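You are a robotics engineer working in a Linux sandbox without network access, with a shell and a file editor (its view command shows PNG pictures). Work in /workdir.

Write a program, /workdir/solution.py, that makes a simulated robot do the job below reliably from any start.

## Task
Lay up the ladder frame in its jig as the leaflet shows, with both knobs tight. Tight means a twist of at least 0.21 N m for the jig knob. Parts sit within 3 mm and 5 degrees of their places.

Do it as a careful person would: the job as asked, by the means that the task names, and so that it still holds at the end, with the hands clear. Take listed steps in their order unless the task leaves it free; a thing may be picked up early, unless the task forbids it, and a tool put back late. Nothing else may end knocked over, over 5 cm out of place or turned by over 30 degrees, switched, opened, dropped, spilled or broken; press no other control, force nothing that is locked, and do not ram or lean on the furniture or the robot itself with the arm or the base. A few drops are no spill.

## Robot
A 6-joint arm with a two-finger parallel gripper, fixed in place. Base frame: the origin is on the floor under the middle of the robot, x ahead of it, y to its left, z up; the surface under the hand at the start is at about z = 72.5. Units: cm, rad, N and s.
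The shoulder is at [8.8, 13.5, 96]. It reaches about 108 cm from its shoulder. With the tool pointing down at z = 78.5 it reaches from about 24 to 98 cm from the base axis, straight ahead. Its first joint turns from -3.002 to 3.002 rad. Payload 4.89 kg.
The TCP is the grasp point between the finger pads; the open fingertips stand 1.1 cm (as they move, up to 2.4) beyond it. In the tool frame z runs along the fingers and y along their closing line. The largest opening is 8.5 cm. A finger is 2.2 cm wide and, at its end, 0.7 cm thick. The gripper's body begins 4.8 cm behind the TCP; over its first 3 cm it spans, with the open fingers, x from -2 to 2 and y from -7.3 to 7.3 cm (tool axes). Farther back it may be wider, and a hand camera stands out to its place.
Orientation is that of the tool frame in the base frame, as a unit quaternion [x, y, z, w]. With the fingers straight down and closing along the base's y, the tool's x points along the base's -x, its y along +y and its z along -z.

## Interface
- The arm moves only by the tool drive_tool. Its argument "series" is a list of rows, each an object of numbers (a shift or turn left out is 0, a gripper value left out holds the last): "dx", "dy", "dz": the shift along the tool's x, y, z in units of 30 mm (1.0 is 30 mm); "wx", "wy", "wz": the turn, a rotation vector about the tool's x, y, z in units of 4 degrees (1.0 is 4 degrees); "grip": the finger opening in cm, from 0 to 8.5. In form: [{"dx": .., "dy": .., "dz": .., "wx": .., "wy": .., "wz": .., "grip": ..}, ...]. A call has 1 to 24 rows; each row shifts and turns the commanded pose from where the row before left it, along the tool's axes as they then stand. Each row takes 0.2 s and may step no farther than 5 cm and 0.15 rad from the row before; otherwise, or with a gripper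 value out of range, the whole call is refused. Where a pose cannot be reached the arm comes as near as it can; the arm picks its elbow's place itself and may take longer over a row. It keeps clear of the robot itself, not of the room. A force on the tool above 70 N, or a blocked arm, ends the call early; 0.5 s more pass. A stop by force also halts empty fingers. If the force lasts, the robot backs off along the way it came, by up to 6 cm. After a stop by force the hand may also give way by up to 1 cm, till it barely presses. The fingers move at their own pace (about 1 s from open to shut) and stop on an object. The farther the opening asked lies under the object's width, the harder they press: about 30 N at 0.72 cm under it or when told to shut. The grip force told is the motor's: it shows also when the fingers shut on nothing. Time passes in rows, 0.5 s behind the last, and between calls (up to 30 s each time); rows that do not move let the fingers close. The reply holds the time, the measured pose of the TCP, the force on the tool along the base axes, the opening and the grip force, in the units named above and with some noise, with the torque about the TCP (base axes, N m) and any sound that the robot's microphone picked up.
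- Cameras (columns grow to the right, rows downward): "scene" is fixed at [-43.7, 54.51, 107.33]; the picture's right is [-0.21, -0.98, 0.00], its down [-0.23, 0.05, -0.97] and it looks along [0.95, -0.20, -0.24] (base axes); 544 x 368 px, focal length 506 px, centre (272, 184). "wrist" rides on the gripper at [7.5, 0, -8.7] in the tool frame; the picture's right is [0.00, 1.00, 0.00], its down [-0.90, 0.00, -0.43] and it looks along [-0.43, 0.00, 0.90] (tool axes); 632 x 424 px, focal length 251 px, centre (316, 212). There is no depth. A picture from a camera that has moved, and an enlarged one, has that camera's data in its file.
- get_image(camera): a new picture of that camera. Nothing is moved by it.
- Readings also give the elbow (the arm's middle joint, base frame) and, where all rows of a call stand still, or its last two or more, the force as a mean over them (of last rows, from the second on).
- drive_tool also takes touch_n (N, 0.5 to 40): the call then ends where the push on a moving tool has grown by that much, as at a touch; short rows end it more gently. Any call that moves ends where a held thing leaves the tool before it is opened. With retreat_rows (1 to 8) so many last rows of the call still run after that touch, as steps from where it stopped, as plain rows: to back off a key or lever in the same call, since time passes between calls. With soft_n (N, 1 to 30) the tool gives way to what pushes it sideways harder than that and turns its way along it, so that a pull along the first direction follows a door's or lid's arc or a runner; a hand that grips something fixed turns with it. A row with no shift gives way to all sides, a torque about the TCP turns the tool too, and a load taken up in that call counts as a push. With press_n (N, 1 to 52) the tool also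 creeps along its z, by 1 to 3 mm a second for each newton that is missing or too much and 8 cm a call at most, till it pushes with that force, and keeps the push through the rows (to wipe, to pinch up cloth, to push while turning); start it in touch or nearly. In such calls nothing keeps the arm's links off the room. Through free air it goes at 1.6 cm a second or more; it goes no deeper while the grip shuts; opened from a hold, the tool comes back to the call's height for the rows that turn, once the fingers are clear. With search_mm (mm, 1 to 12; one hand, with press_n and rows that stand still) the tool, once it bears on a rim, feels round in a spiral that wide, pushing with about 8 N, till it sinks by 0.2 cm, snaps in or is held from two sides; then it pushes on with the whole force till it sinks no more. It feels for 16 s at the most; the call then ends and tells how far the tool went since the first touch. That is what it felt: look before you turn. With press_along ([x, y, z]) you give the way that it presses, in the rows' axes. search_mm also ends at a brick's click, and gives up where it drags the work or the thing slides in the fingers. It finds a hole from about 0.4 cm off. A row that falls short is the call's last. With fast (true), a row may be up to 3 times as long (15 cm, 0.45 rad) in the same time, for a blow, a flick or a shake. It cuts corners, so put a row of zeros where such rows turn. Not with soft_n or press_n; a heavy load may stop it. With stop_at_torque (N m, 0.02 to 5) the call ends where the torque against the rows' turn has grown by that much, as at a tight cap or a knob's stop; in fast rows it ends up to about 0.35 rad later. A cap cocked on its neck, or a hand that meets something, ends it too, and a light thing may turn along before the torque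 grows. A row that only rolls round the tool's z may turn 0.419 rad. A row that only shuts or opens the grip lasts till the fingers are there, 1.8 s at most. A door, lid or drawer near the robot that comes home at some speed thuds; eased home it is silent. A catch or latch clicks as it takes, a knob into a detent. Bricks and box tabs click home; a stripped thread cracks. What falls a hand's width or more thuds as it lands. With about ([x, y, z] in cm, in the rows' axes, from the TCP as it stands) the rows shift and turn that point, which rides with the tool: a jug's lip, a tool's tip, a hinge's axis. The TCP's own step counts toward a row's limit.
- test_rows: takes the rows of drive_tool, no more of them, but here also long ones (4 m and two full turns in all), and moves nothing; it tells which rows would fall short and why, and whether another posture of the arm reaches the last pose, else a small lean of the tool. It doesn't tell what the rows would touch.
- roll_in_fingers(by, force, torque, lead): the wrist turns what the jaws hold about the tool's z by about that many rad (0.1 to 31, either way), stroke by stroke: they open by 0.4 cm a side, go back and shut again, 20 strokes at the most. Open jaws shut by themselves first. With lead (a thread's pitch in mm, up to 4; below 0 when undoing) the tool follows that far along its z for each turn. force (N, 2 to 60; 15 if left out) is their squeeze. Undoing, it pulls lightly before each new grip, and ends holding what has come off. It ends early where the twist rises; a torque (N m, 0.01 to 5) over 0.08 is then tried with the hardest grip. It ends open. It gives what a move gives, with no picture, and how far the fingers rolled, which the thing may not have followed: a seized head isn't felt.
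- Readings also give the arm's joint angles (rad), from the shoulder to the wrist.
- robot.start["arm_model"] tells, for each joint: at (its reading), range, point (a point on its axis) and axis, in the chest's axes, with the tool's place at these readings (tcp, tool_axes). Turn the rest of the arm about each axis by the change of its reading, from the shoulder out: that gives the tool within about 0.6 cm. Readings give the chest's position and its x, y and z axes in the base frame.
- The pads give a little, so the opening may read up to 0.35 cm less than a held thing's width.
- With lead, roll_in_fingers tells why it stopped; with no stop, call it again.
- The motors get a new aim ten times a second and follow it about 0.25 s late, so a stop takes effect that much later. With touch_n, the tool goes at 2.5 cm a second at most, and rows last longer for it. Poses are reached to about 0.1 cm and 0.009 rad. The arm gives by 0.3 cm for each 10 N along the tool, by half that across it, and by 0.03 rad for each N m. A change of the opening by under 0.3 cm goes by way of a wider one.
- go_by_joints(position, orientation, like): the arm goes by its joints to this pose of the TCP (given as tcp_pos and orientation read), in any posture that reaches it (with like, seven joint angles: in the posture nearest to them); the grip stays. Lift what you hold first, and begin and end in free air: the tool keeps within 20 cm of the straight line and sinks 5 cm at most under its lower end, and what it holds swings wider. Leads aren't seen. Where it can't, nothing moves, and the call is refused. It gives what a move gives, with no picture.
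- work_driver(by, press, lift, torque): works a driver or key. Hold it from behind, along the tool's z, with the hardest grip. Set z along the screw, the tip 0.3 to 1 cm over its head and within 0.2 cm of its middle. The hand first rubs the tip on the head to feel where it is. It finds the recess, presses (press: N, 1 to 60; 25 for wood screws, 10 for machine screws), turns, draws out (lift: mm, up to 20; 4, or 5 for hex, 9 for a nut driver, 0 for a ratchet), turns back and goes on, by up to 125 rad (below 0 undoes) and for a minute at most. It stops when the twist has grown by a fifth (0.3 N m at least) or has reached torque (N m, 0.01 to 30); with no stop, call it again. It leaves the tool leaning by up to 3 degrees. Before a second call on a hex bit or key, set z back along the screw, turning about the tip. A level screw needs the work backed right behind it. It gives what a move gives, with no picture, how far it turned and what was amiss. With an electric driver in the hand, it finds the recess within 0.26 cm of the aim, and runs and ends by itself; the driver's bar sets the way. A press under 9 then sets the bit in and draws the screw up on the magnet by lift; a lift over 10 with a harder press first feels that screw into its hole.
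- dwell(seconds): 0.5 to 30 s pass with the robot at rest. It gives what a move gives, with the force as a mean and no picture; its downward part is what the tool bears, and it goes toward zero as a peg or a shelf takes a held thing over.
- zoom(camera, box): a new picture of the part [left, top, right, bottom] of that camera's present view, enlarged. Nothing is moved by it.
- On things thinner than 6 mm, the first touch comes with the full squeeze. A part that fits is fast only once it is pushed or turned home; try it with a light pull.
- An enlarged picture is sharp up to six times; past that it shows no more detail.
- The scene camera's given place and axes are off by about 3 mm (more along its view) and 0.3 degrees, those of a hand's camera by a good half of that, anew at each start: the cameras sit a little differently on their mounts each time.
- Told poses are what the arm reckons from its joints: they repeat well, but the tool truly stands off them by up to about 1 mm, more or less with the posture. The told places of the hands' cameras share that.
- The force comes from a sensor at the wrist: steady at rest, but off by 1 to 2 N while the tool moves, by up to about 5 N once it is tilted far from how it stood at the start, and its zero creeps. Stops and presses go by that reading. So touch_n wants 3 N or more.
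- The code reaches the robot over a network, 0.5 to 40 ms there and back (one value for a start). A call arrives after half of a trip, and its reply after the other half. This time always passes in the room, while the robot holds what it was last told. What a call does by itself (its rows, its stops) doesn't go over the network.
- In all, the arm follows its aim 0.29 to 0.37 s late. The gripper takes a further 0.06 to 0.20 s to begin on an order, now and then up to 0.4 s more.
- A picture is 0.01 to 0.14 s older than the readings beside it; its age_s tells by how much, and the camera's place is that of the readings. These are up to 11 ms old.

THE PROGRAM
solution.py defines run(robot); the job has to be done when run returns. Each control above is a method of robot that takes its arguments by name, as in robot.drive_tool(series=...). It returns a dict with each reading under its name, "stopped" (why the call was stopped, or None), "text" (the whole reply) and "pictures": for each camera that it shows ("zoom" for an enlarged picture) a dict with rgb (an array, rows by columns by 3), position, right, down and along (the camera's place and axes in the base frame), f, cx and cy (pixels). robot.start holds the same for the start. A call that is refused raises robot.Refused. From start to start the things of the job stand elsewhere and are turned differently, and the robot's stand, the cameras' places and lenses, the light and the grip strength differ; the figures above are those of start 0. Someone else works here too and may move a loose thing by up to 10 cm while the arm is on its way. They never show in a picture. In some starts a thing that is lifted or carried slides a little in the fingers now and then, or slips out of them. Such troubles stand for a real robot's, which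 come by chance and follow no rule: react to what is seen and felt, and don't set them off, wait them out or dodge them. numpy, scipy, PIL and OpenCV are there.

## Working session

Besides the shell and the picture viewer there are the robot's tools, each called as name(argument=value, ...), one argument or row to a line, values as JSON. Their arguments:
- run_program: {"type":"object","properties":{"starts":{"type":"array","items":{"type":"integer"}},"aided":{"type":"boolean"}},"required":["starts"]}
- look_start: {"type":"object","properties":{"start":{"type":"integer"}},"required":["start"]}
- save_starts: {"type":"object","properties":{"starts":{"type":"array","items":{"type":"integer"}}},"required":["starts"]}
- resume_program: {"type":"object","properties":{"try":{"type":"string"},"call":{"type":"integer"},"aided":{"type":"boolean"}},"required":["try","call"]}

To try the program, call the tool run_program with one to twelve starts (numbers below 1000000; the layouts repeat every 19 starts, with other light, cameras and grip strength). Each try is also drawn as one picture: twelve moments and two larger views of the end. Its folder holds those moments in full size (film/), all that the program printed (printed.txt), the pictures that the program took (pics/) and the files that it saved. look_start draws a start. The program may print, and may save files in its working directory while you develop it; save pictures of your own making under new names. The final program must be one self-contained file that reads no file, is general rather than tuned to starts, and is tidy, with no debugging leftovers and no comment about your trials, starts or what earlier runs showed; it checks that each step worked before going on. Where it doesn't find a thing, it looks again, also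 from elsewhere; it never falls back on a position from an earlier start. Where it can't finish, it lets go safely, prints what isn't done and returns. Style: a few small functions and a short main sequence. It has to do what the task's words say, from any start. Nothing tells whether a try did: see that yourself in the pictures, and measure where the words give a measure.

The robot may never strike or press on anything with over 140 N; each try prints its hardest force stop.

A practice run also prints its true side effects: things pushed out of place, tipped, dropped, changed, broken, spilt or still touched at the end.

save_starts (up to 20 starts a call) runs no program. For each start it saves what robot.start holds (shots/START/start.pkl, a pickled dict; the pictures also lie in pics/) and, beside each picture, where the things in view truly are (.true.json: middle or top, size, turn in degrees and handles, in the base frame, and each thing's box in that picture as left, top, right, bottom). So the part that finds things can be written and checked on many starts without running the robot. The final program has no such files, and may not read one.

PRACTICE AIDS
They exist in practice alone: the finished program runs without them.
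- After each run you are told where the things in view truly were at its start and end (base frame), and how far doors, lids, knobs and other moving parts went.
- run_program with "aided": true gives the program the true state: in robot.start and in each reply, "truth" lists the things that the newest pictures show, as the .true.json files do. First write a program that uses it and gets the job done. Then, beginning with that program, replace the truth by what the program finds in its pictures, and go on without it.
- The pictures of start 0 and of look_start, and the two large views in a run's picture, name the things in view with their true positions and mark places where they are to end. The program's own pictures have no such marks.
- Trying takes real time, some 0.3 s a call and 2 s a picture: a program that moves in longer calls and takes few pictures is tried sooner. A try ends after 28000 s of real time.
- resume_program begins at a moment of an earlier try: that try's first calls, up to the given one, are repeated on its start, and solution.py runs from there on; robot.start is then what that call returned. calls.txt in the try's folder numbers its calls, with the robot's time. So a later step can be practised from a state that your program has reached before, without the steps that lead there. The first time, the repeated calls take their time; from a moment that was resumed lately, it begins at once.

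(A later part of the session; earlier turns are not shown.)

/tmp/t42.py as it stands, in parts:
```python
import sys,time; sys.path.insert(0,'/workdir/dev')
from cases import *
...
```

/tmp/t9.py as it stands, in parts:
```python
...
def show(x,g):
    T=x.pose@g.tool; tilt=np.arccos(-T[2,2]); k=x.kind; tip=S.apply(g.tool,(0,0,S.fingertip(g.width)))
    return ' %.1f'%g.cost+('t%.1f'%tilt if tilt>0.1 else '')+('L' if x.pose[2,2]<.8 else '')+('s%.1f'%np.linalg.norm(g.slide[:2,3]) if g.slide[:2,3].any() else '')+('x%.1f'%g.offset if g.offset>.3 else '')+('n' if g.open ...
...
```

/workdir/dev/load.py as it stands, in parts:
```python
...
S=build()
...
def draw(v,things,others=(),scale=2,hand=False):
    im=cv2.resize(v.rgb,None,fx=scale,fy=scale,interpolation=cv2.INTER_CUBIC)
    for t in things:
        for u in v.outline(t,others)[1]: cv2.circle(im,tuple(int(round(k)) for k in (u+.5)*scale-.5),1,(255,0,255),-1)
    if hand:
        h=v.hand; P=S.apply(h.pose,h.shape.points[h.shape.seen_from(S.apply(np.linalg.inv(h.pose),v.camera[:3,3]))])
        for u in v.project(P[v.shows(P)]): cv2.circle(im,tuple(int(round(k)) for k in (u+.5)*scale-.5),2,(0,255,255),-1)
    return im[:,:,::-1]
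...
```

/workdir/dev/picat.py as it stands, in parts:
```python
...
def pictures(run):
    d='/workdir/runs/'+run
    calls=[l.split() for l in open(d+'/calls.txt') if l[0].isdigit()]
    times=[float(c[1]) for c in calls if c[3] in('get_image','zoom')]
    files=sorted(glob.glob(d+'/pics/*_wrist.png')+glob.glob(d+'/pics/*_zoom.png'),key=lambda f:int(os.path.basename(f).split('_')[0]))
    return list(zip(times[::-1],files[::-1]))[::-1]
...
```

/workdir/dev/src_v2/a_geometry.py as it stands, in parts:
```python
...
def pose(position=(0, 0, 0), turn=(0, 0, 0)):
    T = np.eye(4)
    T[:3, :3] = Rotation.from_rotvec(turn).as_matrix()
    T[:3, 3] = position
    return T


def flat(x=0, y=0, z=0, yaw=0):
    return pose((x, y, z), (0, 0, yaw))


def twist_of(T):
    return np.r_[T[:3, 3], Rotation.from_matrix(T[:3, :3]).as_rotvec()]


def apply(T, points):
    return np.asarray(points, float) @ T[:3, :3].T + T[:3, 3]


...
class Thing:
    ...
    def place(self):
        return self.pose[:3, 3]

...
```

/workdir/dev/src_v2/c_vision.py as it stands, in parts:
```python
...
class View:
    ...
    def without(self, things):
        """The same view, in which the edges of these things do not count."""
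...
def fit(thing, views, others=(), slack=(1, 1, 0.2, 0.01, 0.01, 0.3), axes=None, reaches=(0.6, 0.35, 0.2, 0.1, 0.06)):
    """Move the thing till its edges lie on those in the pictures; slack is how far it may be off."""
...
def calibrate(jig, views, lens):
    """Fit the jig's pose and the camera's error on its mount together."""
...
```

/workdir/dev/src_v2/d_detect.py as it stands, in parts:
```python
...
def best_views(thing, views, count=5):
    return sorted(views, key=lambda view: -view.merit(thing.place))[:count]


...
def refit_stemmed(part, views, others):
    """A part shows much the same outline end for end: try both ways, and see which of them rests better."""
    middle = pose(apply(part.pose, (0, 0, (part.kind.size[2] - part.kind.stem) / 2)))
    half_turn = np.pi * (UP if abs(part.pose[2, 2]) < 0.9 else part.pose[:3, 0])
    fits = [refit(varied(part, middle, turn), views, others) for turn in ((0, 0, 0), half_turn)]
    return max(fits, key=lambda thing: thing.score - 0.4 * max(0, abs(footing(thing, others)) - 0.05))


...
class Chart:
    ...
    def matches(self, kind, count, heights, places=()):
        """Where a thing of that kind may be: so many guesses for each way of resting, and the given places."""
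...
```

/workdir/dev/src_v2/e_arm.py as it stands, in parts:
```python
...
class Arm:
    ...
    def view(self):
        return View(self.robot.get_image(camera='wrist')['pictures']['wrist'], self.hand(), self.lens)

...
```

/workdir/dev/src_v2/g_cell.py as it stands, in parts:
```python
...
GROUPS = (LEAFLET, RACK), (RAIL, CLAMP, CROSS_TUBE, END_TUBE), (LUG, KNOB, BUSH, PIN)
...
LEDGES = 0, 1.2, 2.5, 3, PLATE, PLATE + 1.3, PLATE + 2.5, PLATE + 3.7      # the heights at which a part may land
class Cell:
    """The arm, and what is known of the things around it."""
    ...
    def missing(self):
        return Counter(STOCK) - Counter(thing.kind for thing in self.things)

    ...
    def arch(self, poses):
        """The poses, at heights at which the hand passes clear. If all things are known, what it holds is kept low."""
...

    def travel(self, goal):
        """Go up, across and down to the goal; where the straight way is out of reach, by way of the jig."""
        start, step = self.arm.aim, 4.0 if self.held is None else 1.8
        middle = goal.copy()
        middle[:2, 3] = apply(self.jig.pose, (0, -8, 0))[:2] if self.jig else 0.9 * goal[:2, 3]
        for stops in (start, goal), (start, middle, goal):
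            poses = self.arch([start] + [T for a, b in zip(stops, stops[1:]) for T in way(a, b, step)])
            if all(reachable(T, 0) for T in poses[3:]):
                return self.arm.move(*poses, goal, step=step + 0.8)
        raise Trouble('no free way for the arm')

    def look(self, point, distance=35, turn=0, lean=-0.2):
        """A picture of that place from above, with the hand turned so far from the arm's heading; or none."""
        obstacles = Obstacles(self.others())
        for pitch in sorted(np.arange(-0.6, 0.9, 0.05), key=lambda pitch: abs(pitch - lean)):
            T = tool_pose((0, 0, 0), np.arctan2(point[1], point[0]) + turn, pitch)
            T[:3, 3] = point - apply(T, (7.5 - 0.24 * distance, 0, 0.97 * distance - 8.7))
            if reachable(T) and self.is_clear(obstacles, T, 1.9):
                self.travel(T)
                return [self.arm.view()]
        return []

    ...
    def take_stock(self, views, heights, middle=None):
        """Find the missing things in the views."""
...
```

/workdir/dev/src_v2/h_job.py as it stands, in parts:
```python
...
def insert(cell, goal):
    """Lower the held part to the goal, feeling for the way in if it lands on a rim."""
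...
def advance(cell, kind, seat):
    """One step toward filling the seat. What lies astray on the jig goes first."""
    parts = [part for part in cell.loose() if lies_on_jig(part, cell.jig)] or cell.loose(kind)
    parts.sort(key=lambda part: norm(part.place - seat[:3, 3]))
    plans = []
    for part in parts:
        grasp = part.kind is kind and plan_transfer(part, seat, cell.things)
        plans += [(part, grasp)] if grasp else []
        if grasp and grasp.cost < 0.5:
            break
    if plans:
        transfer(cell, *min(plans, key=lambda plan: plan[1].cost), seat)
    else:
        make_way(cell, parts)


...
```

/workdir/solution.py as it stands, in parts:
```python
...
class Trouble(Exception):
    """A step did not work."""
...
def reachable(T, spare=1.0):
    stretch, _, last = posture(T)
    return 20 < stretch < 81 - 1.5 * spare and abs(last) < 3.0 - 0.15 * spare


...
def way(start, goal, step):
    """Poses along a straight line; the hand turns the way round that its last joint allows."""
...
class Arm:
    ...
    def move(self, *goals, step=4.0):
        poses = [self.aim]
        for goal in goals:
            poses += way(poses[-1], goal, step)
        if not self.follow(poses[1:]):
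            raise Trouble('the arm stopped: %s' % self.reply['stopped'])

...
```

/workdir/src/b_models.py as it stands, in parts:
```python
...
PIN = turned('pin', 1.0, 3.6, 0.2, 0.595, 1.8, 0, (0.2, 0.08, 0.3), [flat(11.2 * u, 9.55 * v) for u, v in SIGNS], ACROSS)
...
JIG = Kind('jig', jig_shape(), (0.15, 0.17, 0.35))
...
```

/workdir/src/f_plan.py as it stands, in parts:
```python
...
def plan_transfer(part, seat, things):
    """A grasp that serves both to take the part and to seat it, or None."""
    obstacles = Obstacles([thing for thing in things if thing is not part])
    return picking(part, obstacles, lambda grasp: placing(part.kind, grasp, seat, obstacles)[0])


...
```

View /tmp/m.png

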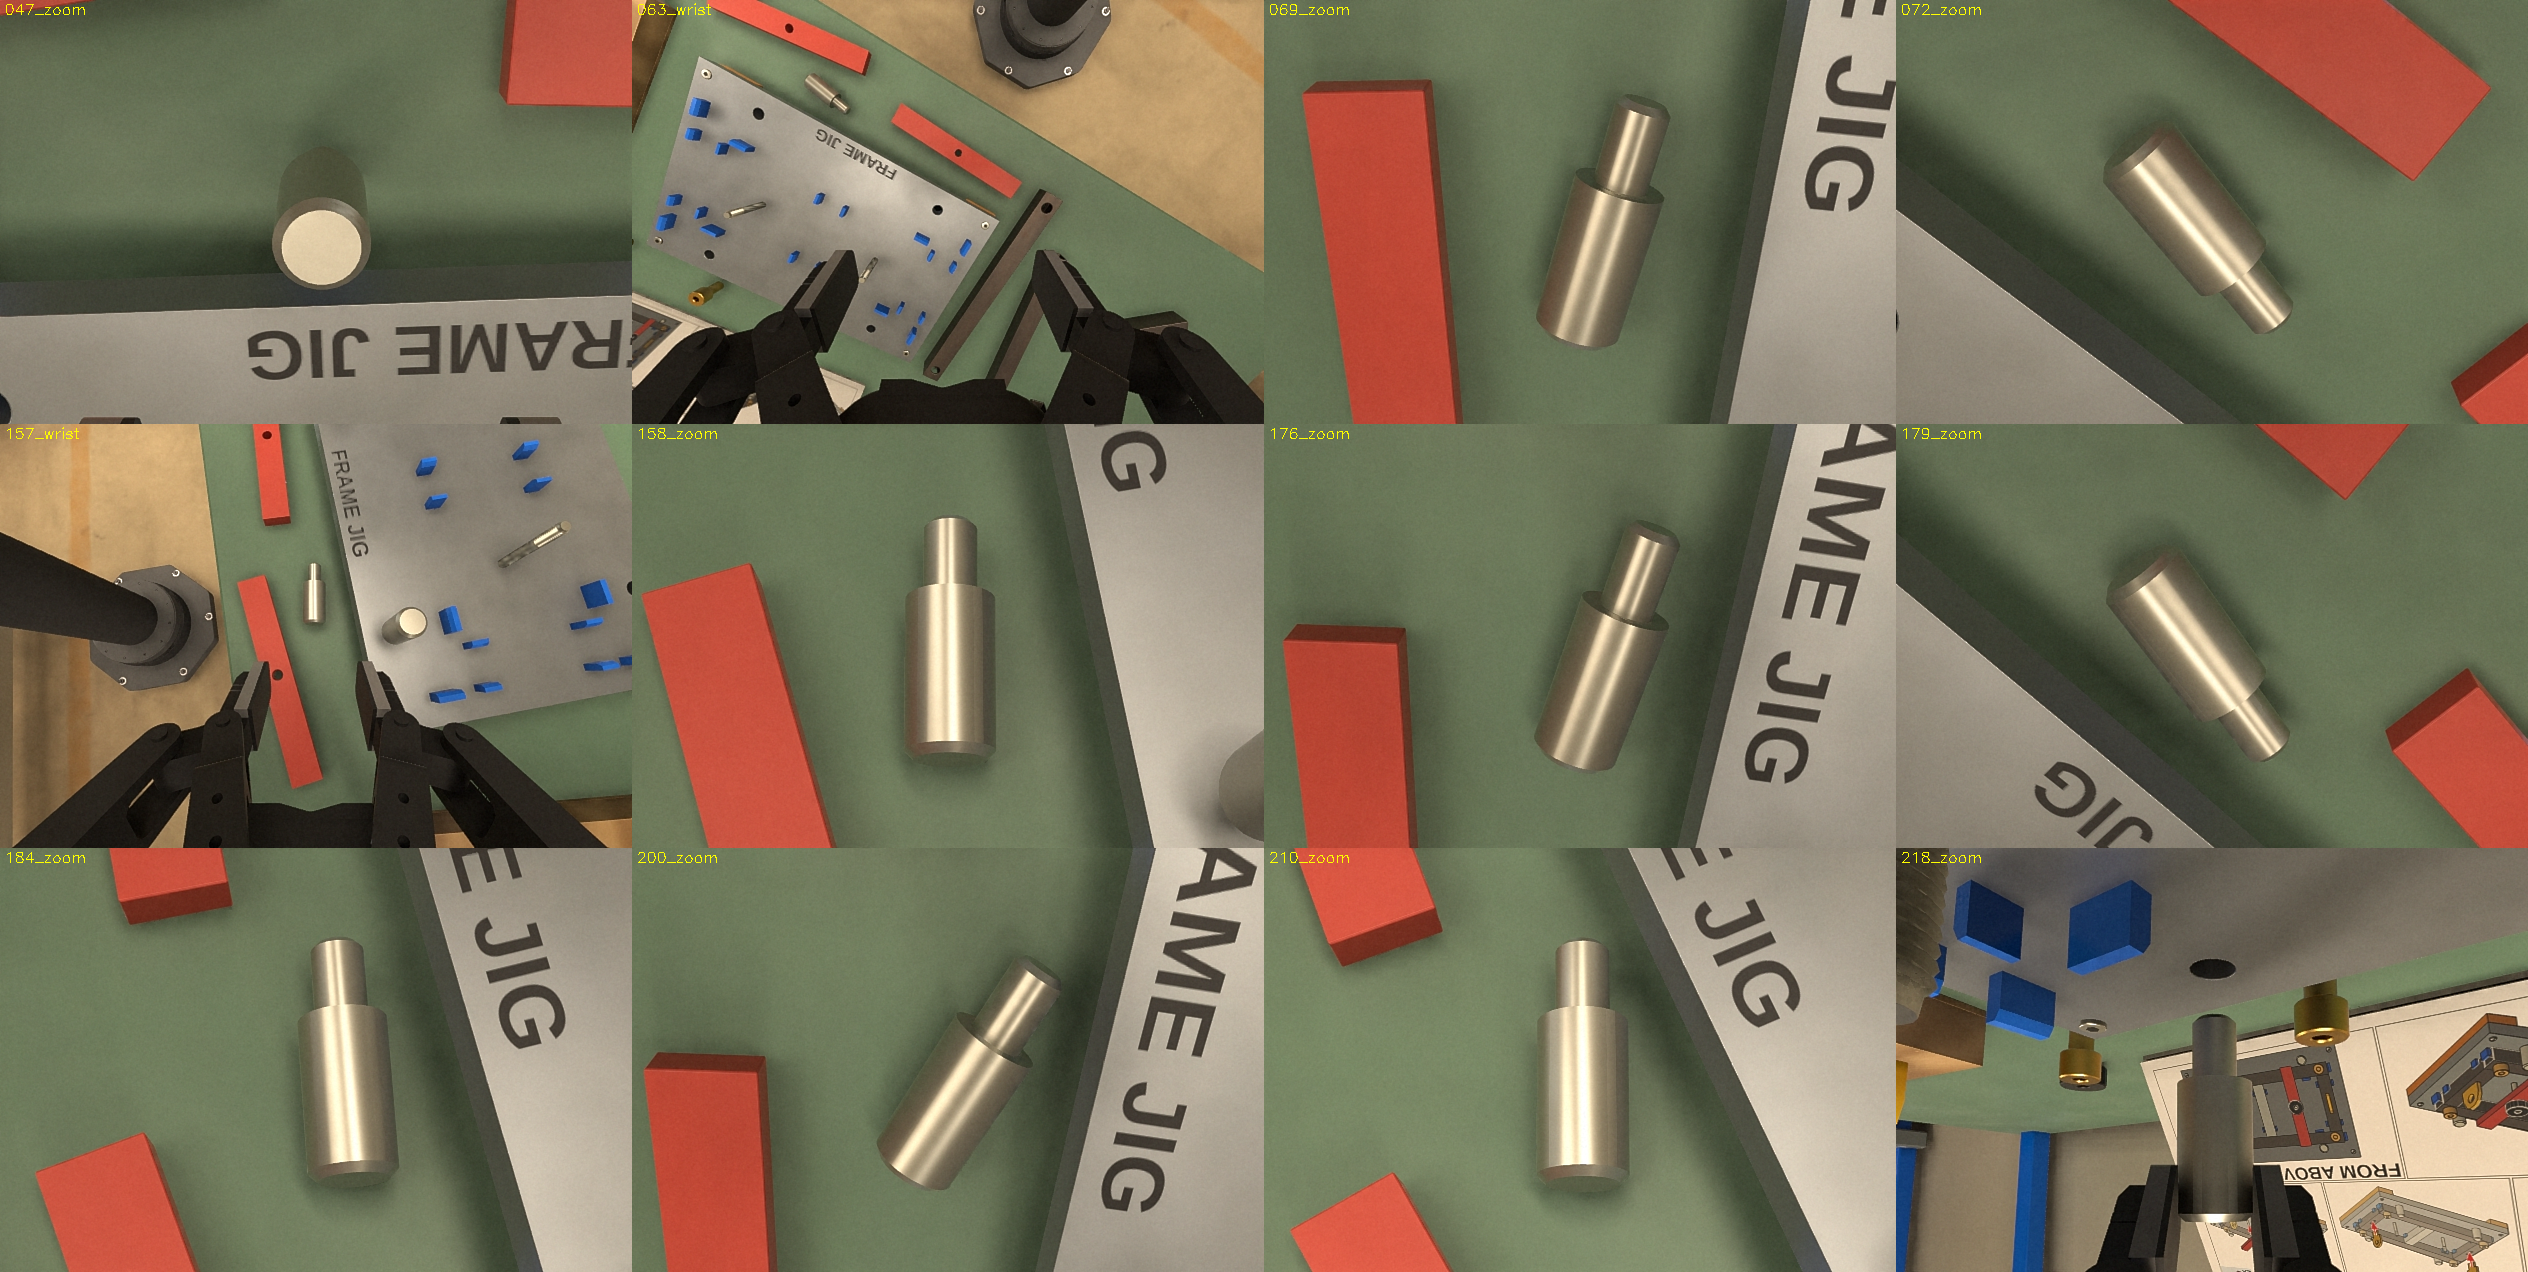

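```bash
cd /workdir; cat > /tmp/t62.py <<'E'
import sys,time; sys.path.insert(0,'/tmp'); sys.path.insert(0,'/workdir/dev')
from t42 import *
from t9 import show
inv=np.linalg.inv
run='029_start203'; P=pictures(run); D='/workdir/runs/%s/pics/'%run
lens=np.eye(4); V=[view(p,lens) for t,p in P if 'wrist' in p][1:17]
jig=S.Thing(S.JIG.shape,S.flat(61.85,40.7,S.BENCH+S.PLATE,-np.pi/4),S.JIG); S.calibrate(jig,V[:3],lens); S.calibrate(jig,V,lens); print(jig.score,S.twist_of(lens))
cell=S.Cell.__new__(S.Cell); cell.things=[jig]; cell.jig=jig; cell.seated=[]; cell.held=None; cell.leeway=0
cell.arm=types.SimpleNamespace(lens=lens,reply={'time_s':0}); os.chdir('/tmp')
cell.inspect=lambda part,views: part
cell.take_stock(V,S.LEDGES[:2]); print(cell.missing())
pin=min([t for t in cell.things if t.kind is S.PIN],key=lambda t:np.linalg.norm(t.place[:2]-(54,28.6))); cell.things.remove(pin)
ims=[]
for wide,close,conf in [((61,63,65),(68,69,71,72),(157,158)),((168,170,172),(175,176,178,179),(183,184)),((193,195,197),(199,200,203,204),(209,210))]:
    f=lambda n,g=8.5:view(glob.glob(D+'%03d_*.png'%n)[0],lens,g)
    W=[f(n) for n in wide]; m=[x for x in cell.matches(W,S.GROUPS[2],S.LEDGES,pin.place) if x.kind is S.PIN and np.linalg.norm(x.place[:2]-pin.place[:2])<9][0]
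    C=[v.without(cell.things) for v in [f(n) for n in close]+S.best_views(m,W,2)]
    b=S.refit_stemmed(m,C,cell.things); print('%.2f'%m.score,S.twist_of(inv(jig.pose)@m.pose),'%.2f'%b.score,S.apply(inv(jig.pose),b.place),b.pose[:3,2])
    g=S.plan_transfer(b,jig.pose@S.PIN.seats[3],cell.things+[b]); print(show(b,g),g.tool[:3,3],g.tool[:3,2],g.opening)
    K=[f(n,4.5) for n in conf]; seen=S.fit(S.replace(b),K,cell.things,(0.6, 0.6, 0.01, 0.001, 0.001, 0.15)); print('confirm',seen.score,S.twist_of(inv(b.pose)@seen.pose),seen.pose[:3,2])
    ims.append(np.hstack([draw(C[1],[b],scale=1),draw(C[3],[b],scale=1),draw(K[1],[seen],scale=1)]))
cv2.imwrite('/tmp/m.png',np.vstack(ims))
E
python /tmp/t62.py
```

```text
0.8829310522153582 [0.125 0.034 0.014 0.002 0.002 0.001]
Counter()
0.60 [  5.384 -15.175  -2.573   0.189   1.562  -0.19 ] 0.64 [  5.443 -15.     -2.548] [ 0.64  -0.768 -0.004]Traceback (most recent call last):
  File "/tmp/t62.py", line 19, in <module>
    g=S.plan_transfer(b,jig.pose@S.PIN.seats[3],cell.things+[b]); print(show(b,g),g.tool[:3,3],g.tool[:3,2],g.opening)
                                                                        ~~~~^^^^^
  File "/tmp/t9.py", line 4, in show
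    T=x.pose@g.tool; tilt=np.arccos(-T[2,2]); k=x.kind; tip=S.apply(g.tool,(0,0,S.fingertip(g.width)))
             ^^^^^^
AttributeError: 'NoneType' object has no attribute 'tool'
```

View /tmp/m.png

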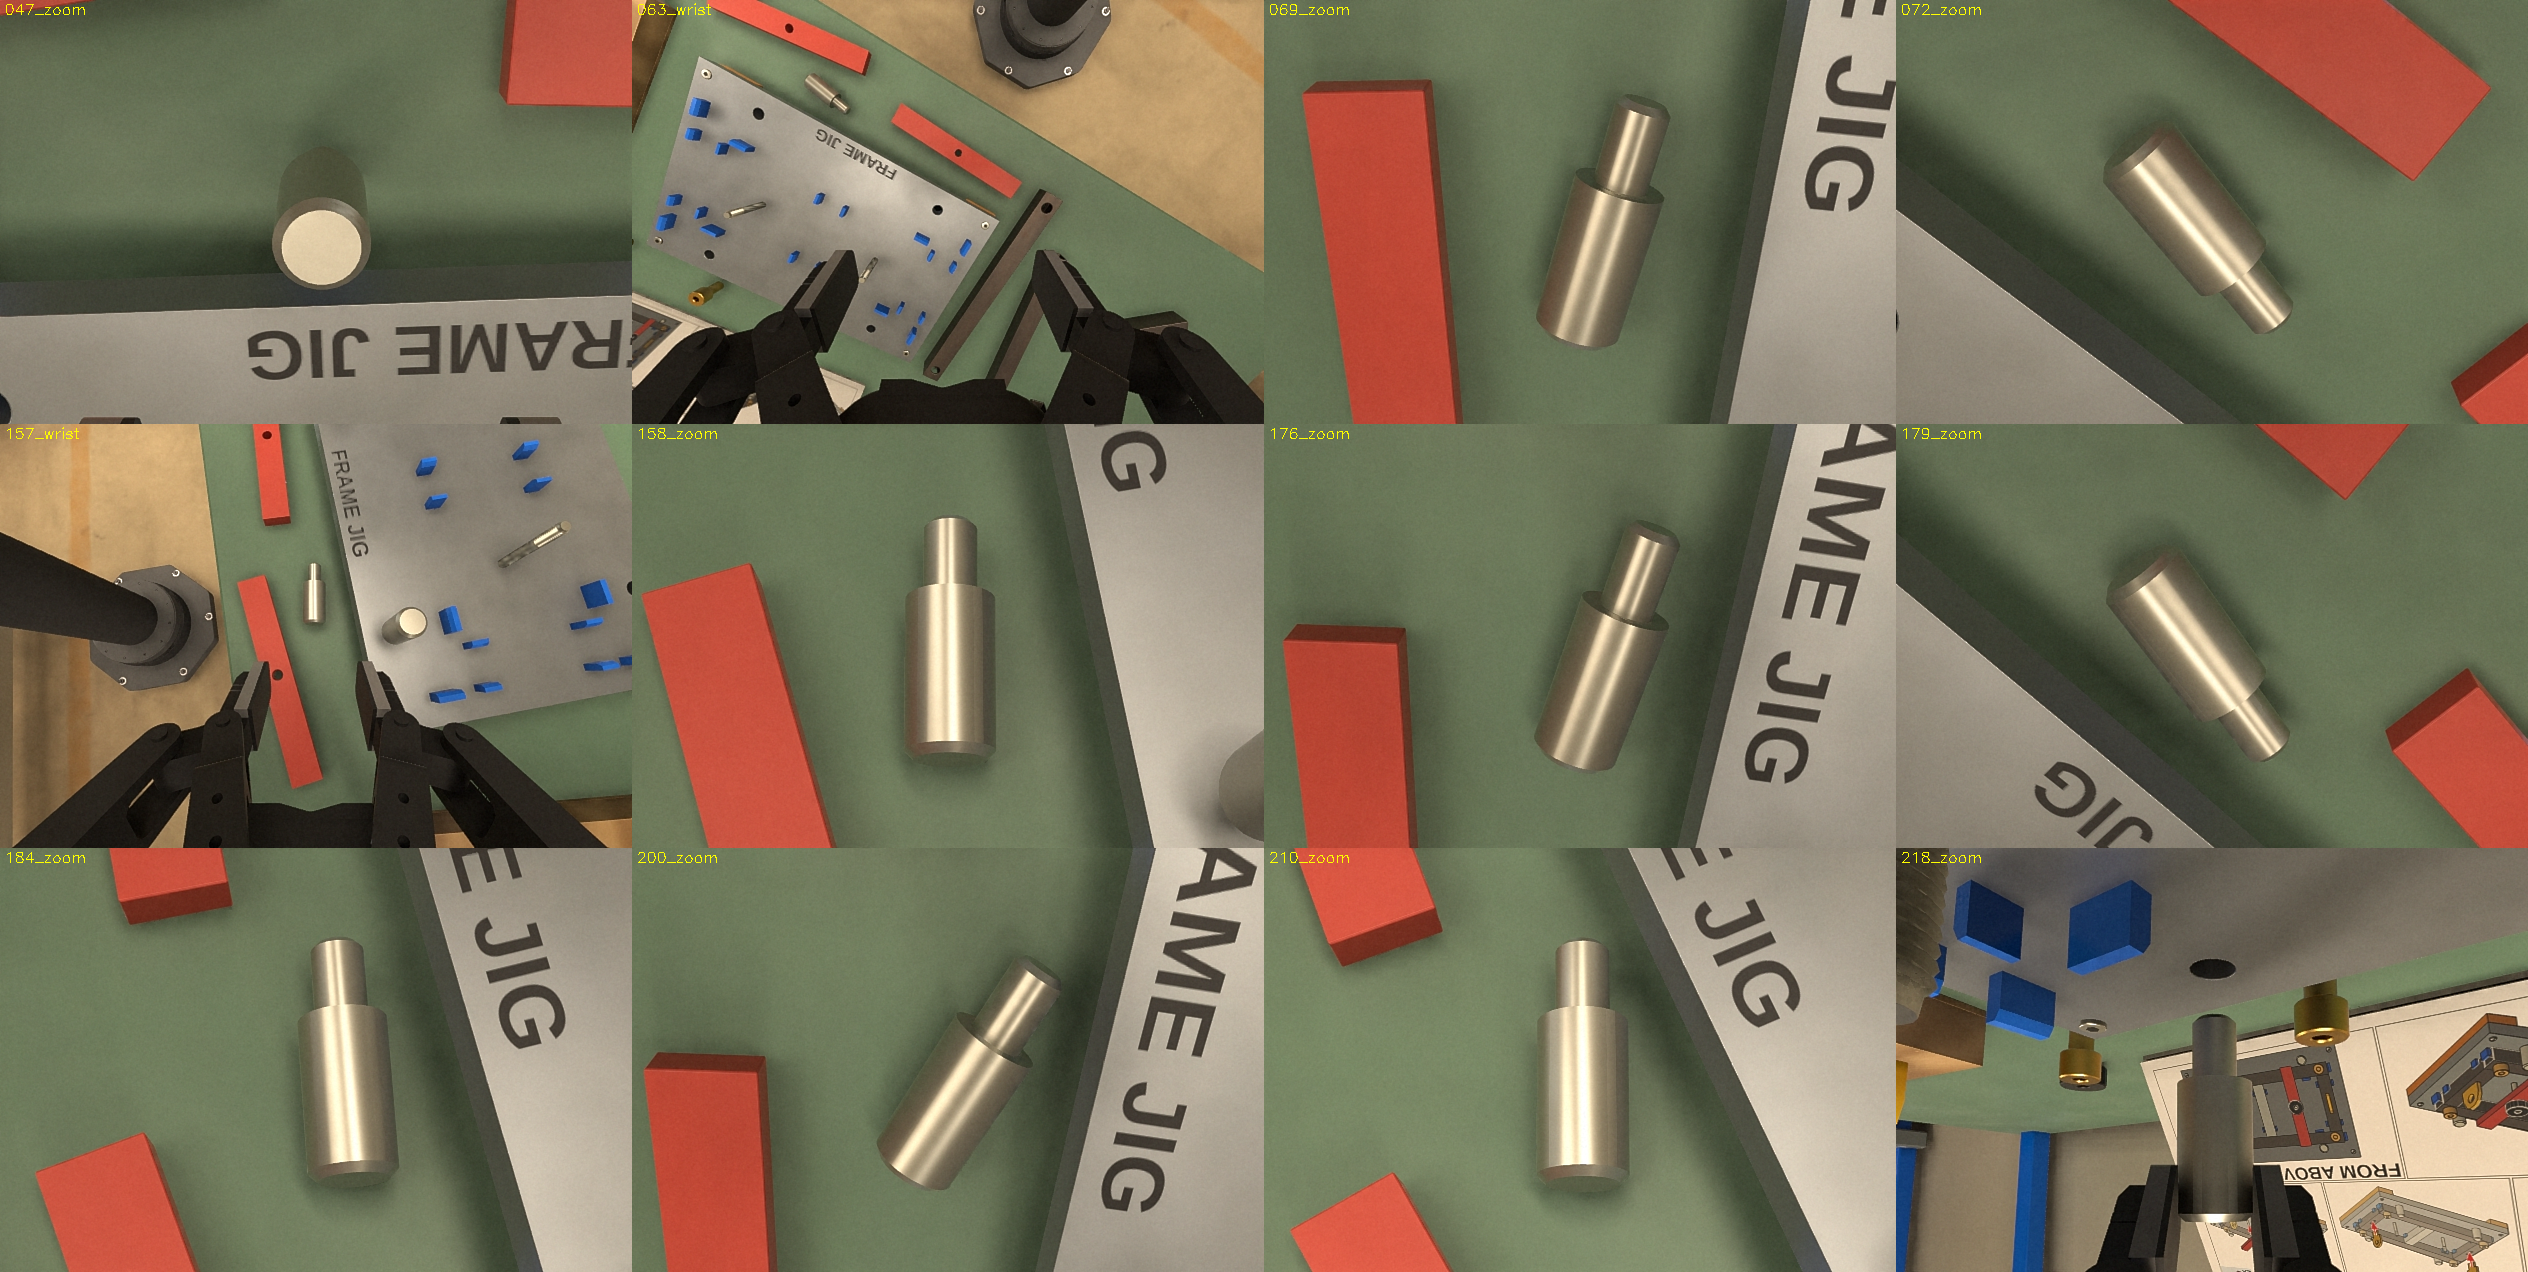

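```bash
cd /workdir; sed -i 's/g=S.plan_transfer(b,jig.pose@S.PIN.seats\[3\],cell.things+\[b\]);/g=S.plan_transfer(b,jig.pose@S.PIN.seats[3],cell.things+[b]); print("transfer",bool(g)); g=g or S.plan_lift(b,cell.things+[b]);/' /tmp/t62.py; python /tmp/t62.py; awk '$2>=240 && $2<=380' runs/029_start203/calls.txt | grep -v 'get_image\|zoom' | awk '{printf "%s:%s ",$1,$2}'
```

```text
0.8829310522153582 [0.125 0.034 0.014 0.002 0.002 0.001]
Counter()
0.60 [  5.384 -15.175  -2.573   0.189   1.562  -0.19 ] 0.64 [  5.443 -15.     -2.548] [ 0.64  -0.768 -0.004]
transfer False
 3.7Lw5.4z0.9 [-0.984  0.884  0.9  ] [ 0.911 -0.412  0.   ] 6.800000000000001
confirm 0.5956262149736227 [-0.027 -0.06  -0.003 -0.014  0.006 -0.   ] [ 0.652 -0.758 -0.004]
0.62 [  2.424 -14.562  -2.574   0.131   1.567  -0.132] 0.71 [  2.483 -14.143  -2.568] [ 0.568 -0.823  0.007]
transfer False
 3.9Lw5.4z0.9 [-1.3   -0.243  0.9  ] [ 0.993 -0.122  0.   ] 6.800000000000001
confirm 0.7227367460877816 [-0.002 -0.021  0.026  0.002 -0.    -0.   ] [ 0.566 -0.824  0.007]
0.64 [  2.51  -13.75   -2.574   0.363   1.54   -0.364] 0.74 [  2.434 -13.9    -2.571] [ 0.366 -0.931  0.   ]
transfer True
 3.0t0.6Lx1.3nz2.9 [-1.85   0.     4.274] [ 0.825 -0.    -0.565] 2.6
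confirm 0.7277273276675279 [ 0.001 -0.011  0.033 -0.001 -0.     0.   ] [ 0.367 -0.93   0.   ]
129:241.2 130:242.6 133:253.1 134:256.6 137:257.9 138:259.2 139:262.3 140:263.5 141:265.0 142:266.4 143:268.0 144:270.9 146:272.8 148:274.6 150:283.7 153:288.2 156:303.7 157:309.1 160:310.4 161:311.7 162:314.4 163:315.9 164:317.5 165:323.0 166:324.0 168:325.9 170:327.8 172:338.7 175:343.2 178:358.8 179:364.3 180:365.1 183:366.4 184:367.6 185:370.7 186:372.1 187:373.4 188:377.9 191:379.0 
```

View /tmp/m.png

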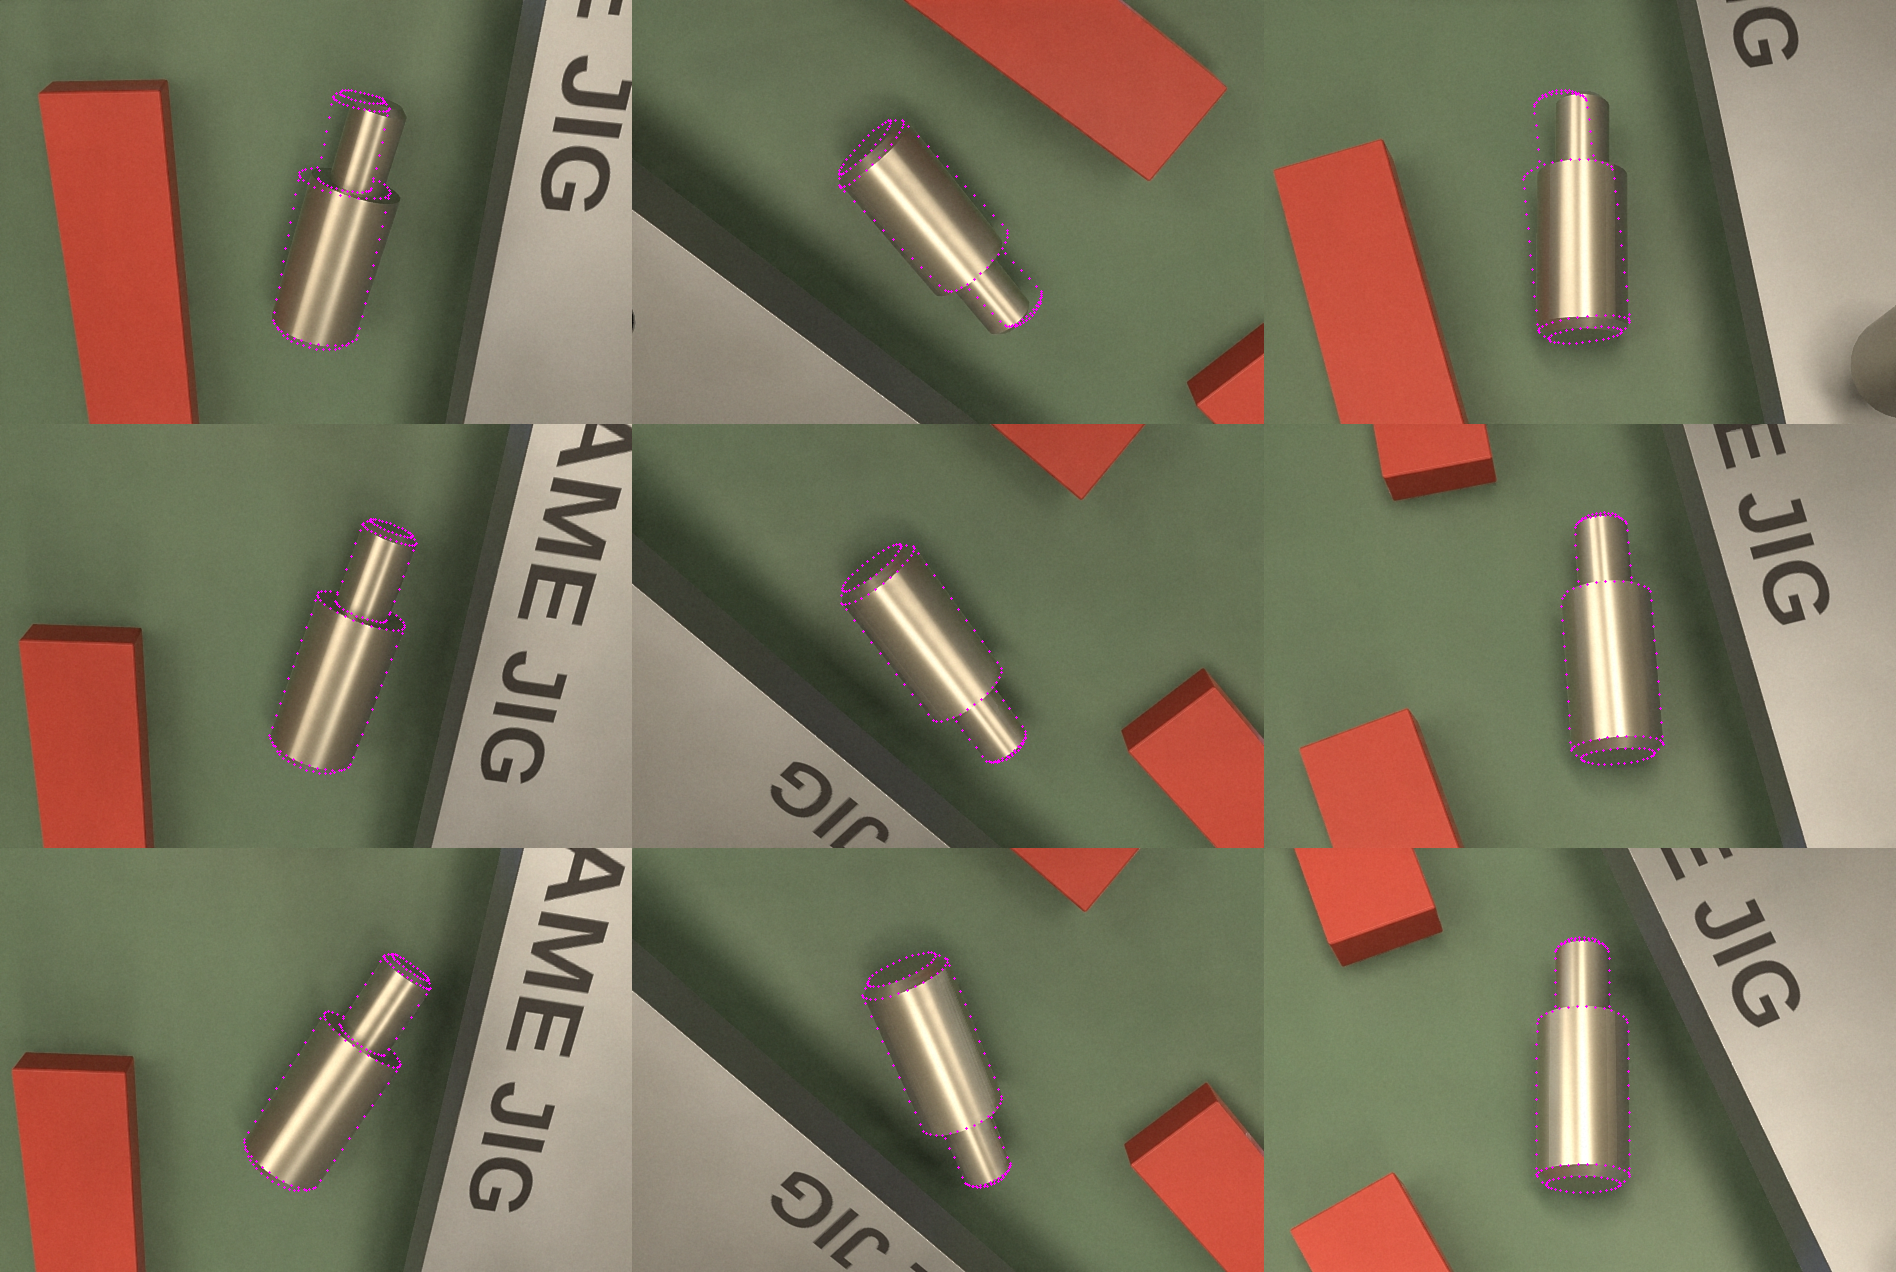

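```bash
cd /workdir; python - <<'E'
p='src/g_cell.py'; s=open(p).read()
old=s[s.index('    def travel('):s.index('    def look(self')]
new='''    def routes(self, start, goal):
        """The ways to try: straight, then by way of the jig. A part that could roll first leaves the bench's edge."""
        if self.held is not None and self.held.kind.round:
            inward = max(0, -4 - apply(inv(self.jig.pose), start[:3, 3])[1])
            yield start, pose(inward * self.jig.pose[:3, 1]) @ start, goal
        yield start, goal
        middle = goal.copy()
        middle[:2, 3] = apply(self.jig.pose, (0, -8, 0))[:2] if self.jig else 0.9 * goal[:2, 3]
        yield start, middle, goal

    def travel(self, goal):
        """Go up, across and down to the goal."""
        start, step = self.arm.aim, 4.0 if self.held is None else 1.8
        for stops in self.routes(start, goal):
            poses = self.arch([start] + [T for a, b in zip(stops, stops[1:]) for T in way(a, b, step)])
            if all(reachable(T, 0) for T in poses[3:]):
                return self.arm.move(*poses, goal, step=step + 0.8)
        raise Trouble('no free way for the arm')

'''
s=s.replace(old,new); open(p,'w').write(s)
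p='src/h_job.py'; s=open(p).read()
s=s.replace("""    parts.sort(key=lambda part: norm(part.place - seat[:3, 3]))
    plans = []
""","""    if not parts:
        raise Trouble('no %s is to be seen' % kind.name)
    parts.sort(key=lambda part: norm(part.place - seat[:3, 3]))
    plans = []
""")
open(p,'w').write(s)
E
sh dev/make.sh final; awk 'length>120{print NR": "length": "$0}' solution.py; sh dev/make.sh
```

```text
1484 solution.py
232: 125:     return Kind(name, Shape([box(*spans)], 3 * holes), tint, seats, [(1, spans), (2, spans)], [(ACROSS, 0, 0)] * bool(holes))
243: 122:     return Kind(name, Shape([body, foot], bores, shiny=name != 'knob'), tint, seats, holds, [(0, lean, 0), (0, np.pi, 0)])
269: 121: PIN = turned('pin', 1.0, 3.6, 0.2, 0.595, 1.8, 0, (0.2, 0.08, 0.3), [flat(11.2 * u, 9.55 * v) for u, v in SIGNS], ACROSS)
282: 122: KNOB = turned('knob', 1.585, 1.4, 0, 0.8, 0.4, 0.43, (0.16, 0.08, -1.0), [flat(7.4 * u, 0, 4.1) for u in (-1, 1)], ACROSS)
389: 122:         index = thing.shape.seen_from(apply(inv(thing.pose), self.camera[:3, 3]), streaks and abs(thing.pose[2, 2]) < 0.7)
570: 124:     return likeliest([fit(replace(bar, pose=bar.kind.righted(guess.pose)), views, others, (0.5, 0.5, 0.3, 0.03, 0.03, 0.03))
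827: 126:     face, middle, corners = (apply(inv(level), points) for points in (box(*steps), kind.shape.middles[0], kind.shape.corners))
906: 121:     for length, angle, graze in (0, 0, 0), *product((0.6, 1.2, 2, 3, 4.5), np.arange(12) * np.pi / 6, [0]), (0, 0, 0.25):
951: 122:     middle, top = apply(part.pose, part.shape.middles[0]), apply(part.pose, part.shape.corners)[:, 2].max() + fingertip(0)
1045: 122:             heights.append(next((z for z in levels if self.is_clear(obstacles, raised(T, z - T[2, 3]), 1.1)), BENCH + 60))
1144: 123:                 if self.missing()[kind] and thing.score > 0.25 and len(alike) < 5 and is_apart(thing, self.things + alike):
1548 solution.py
```

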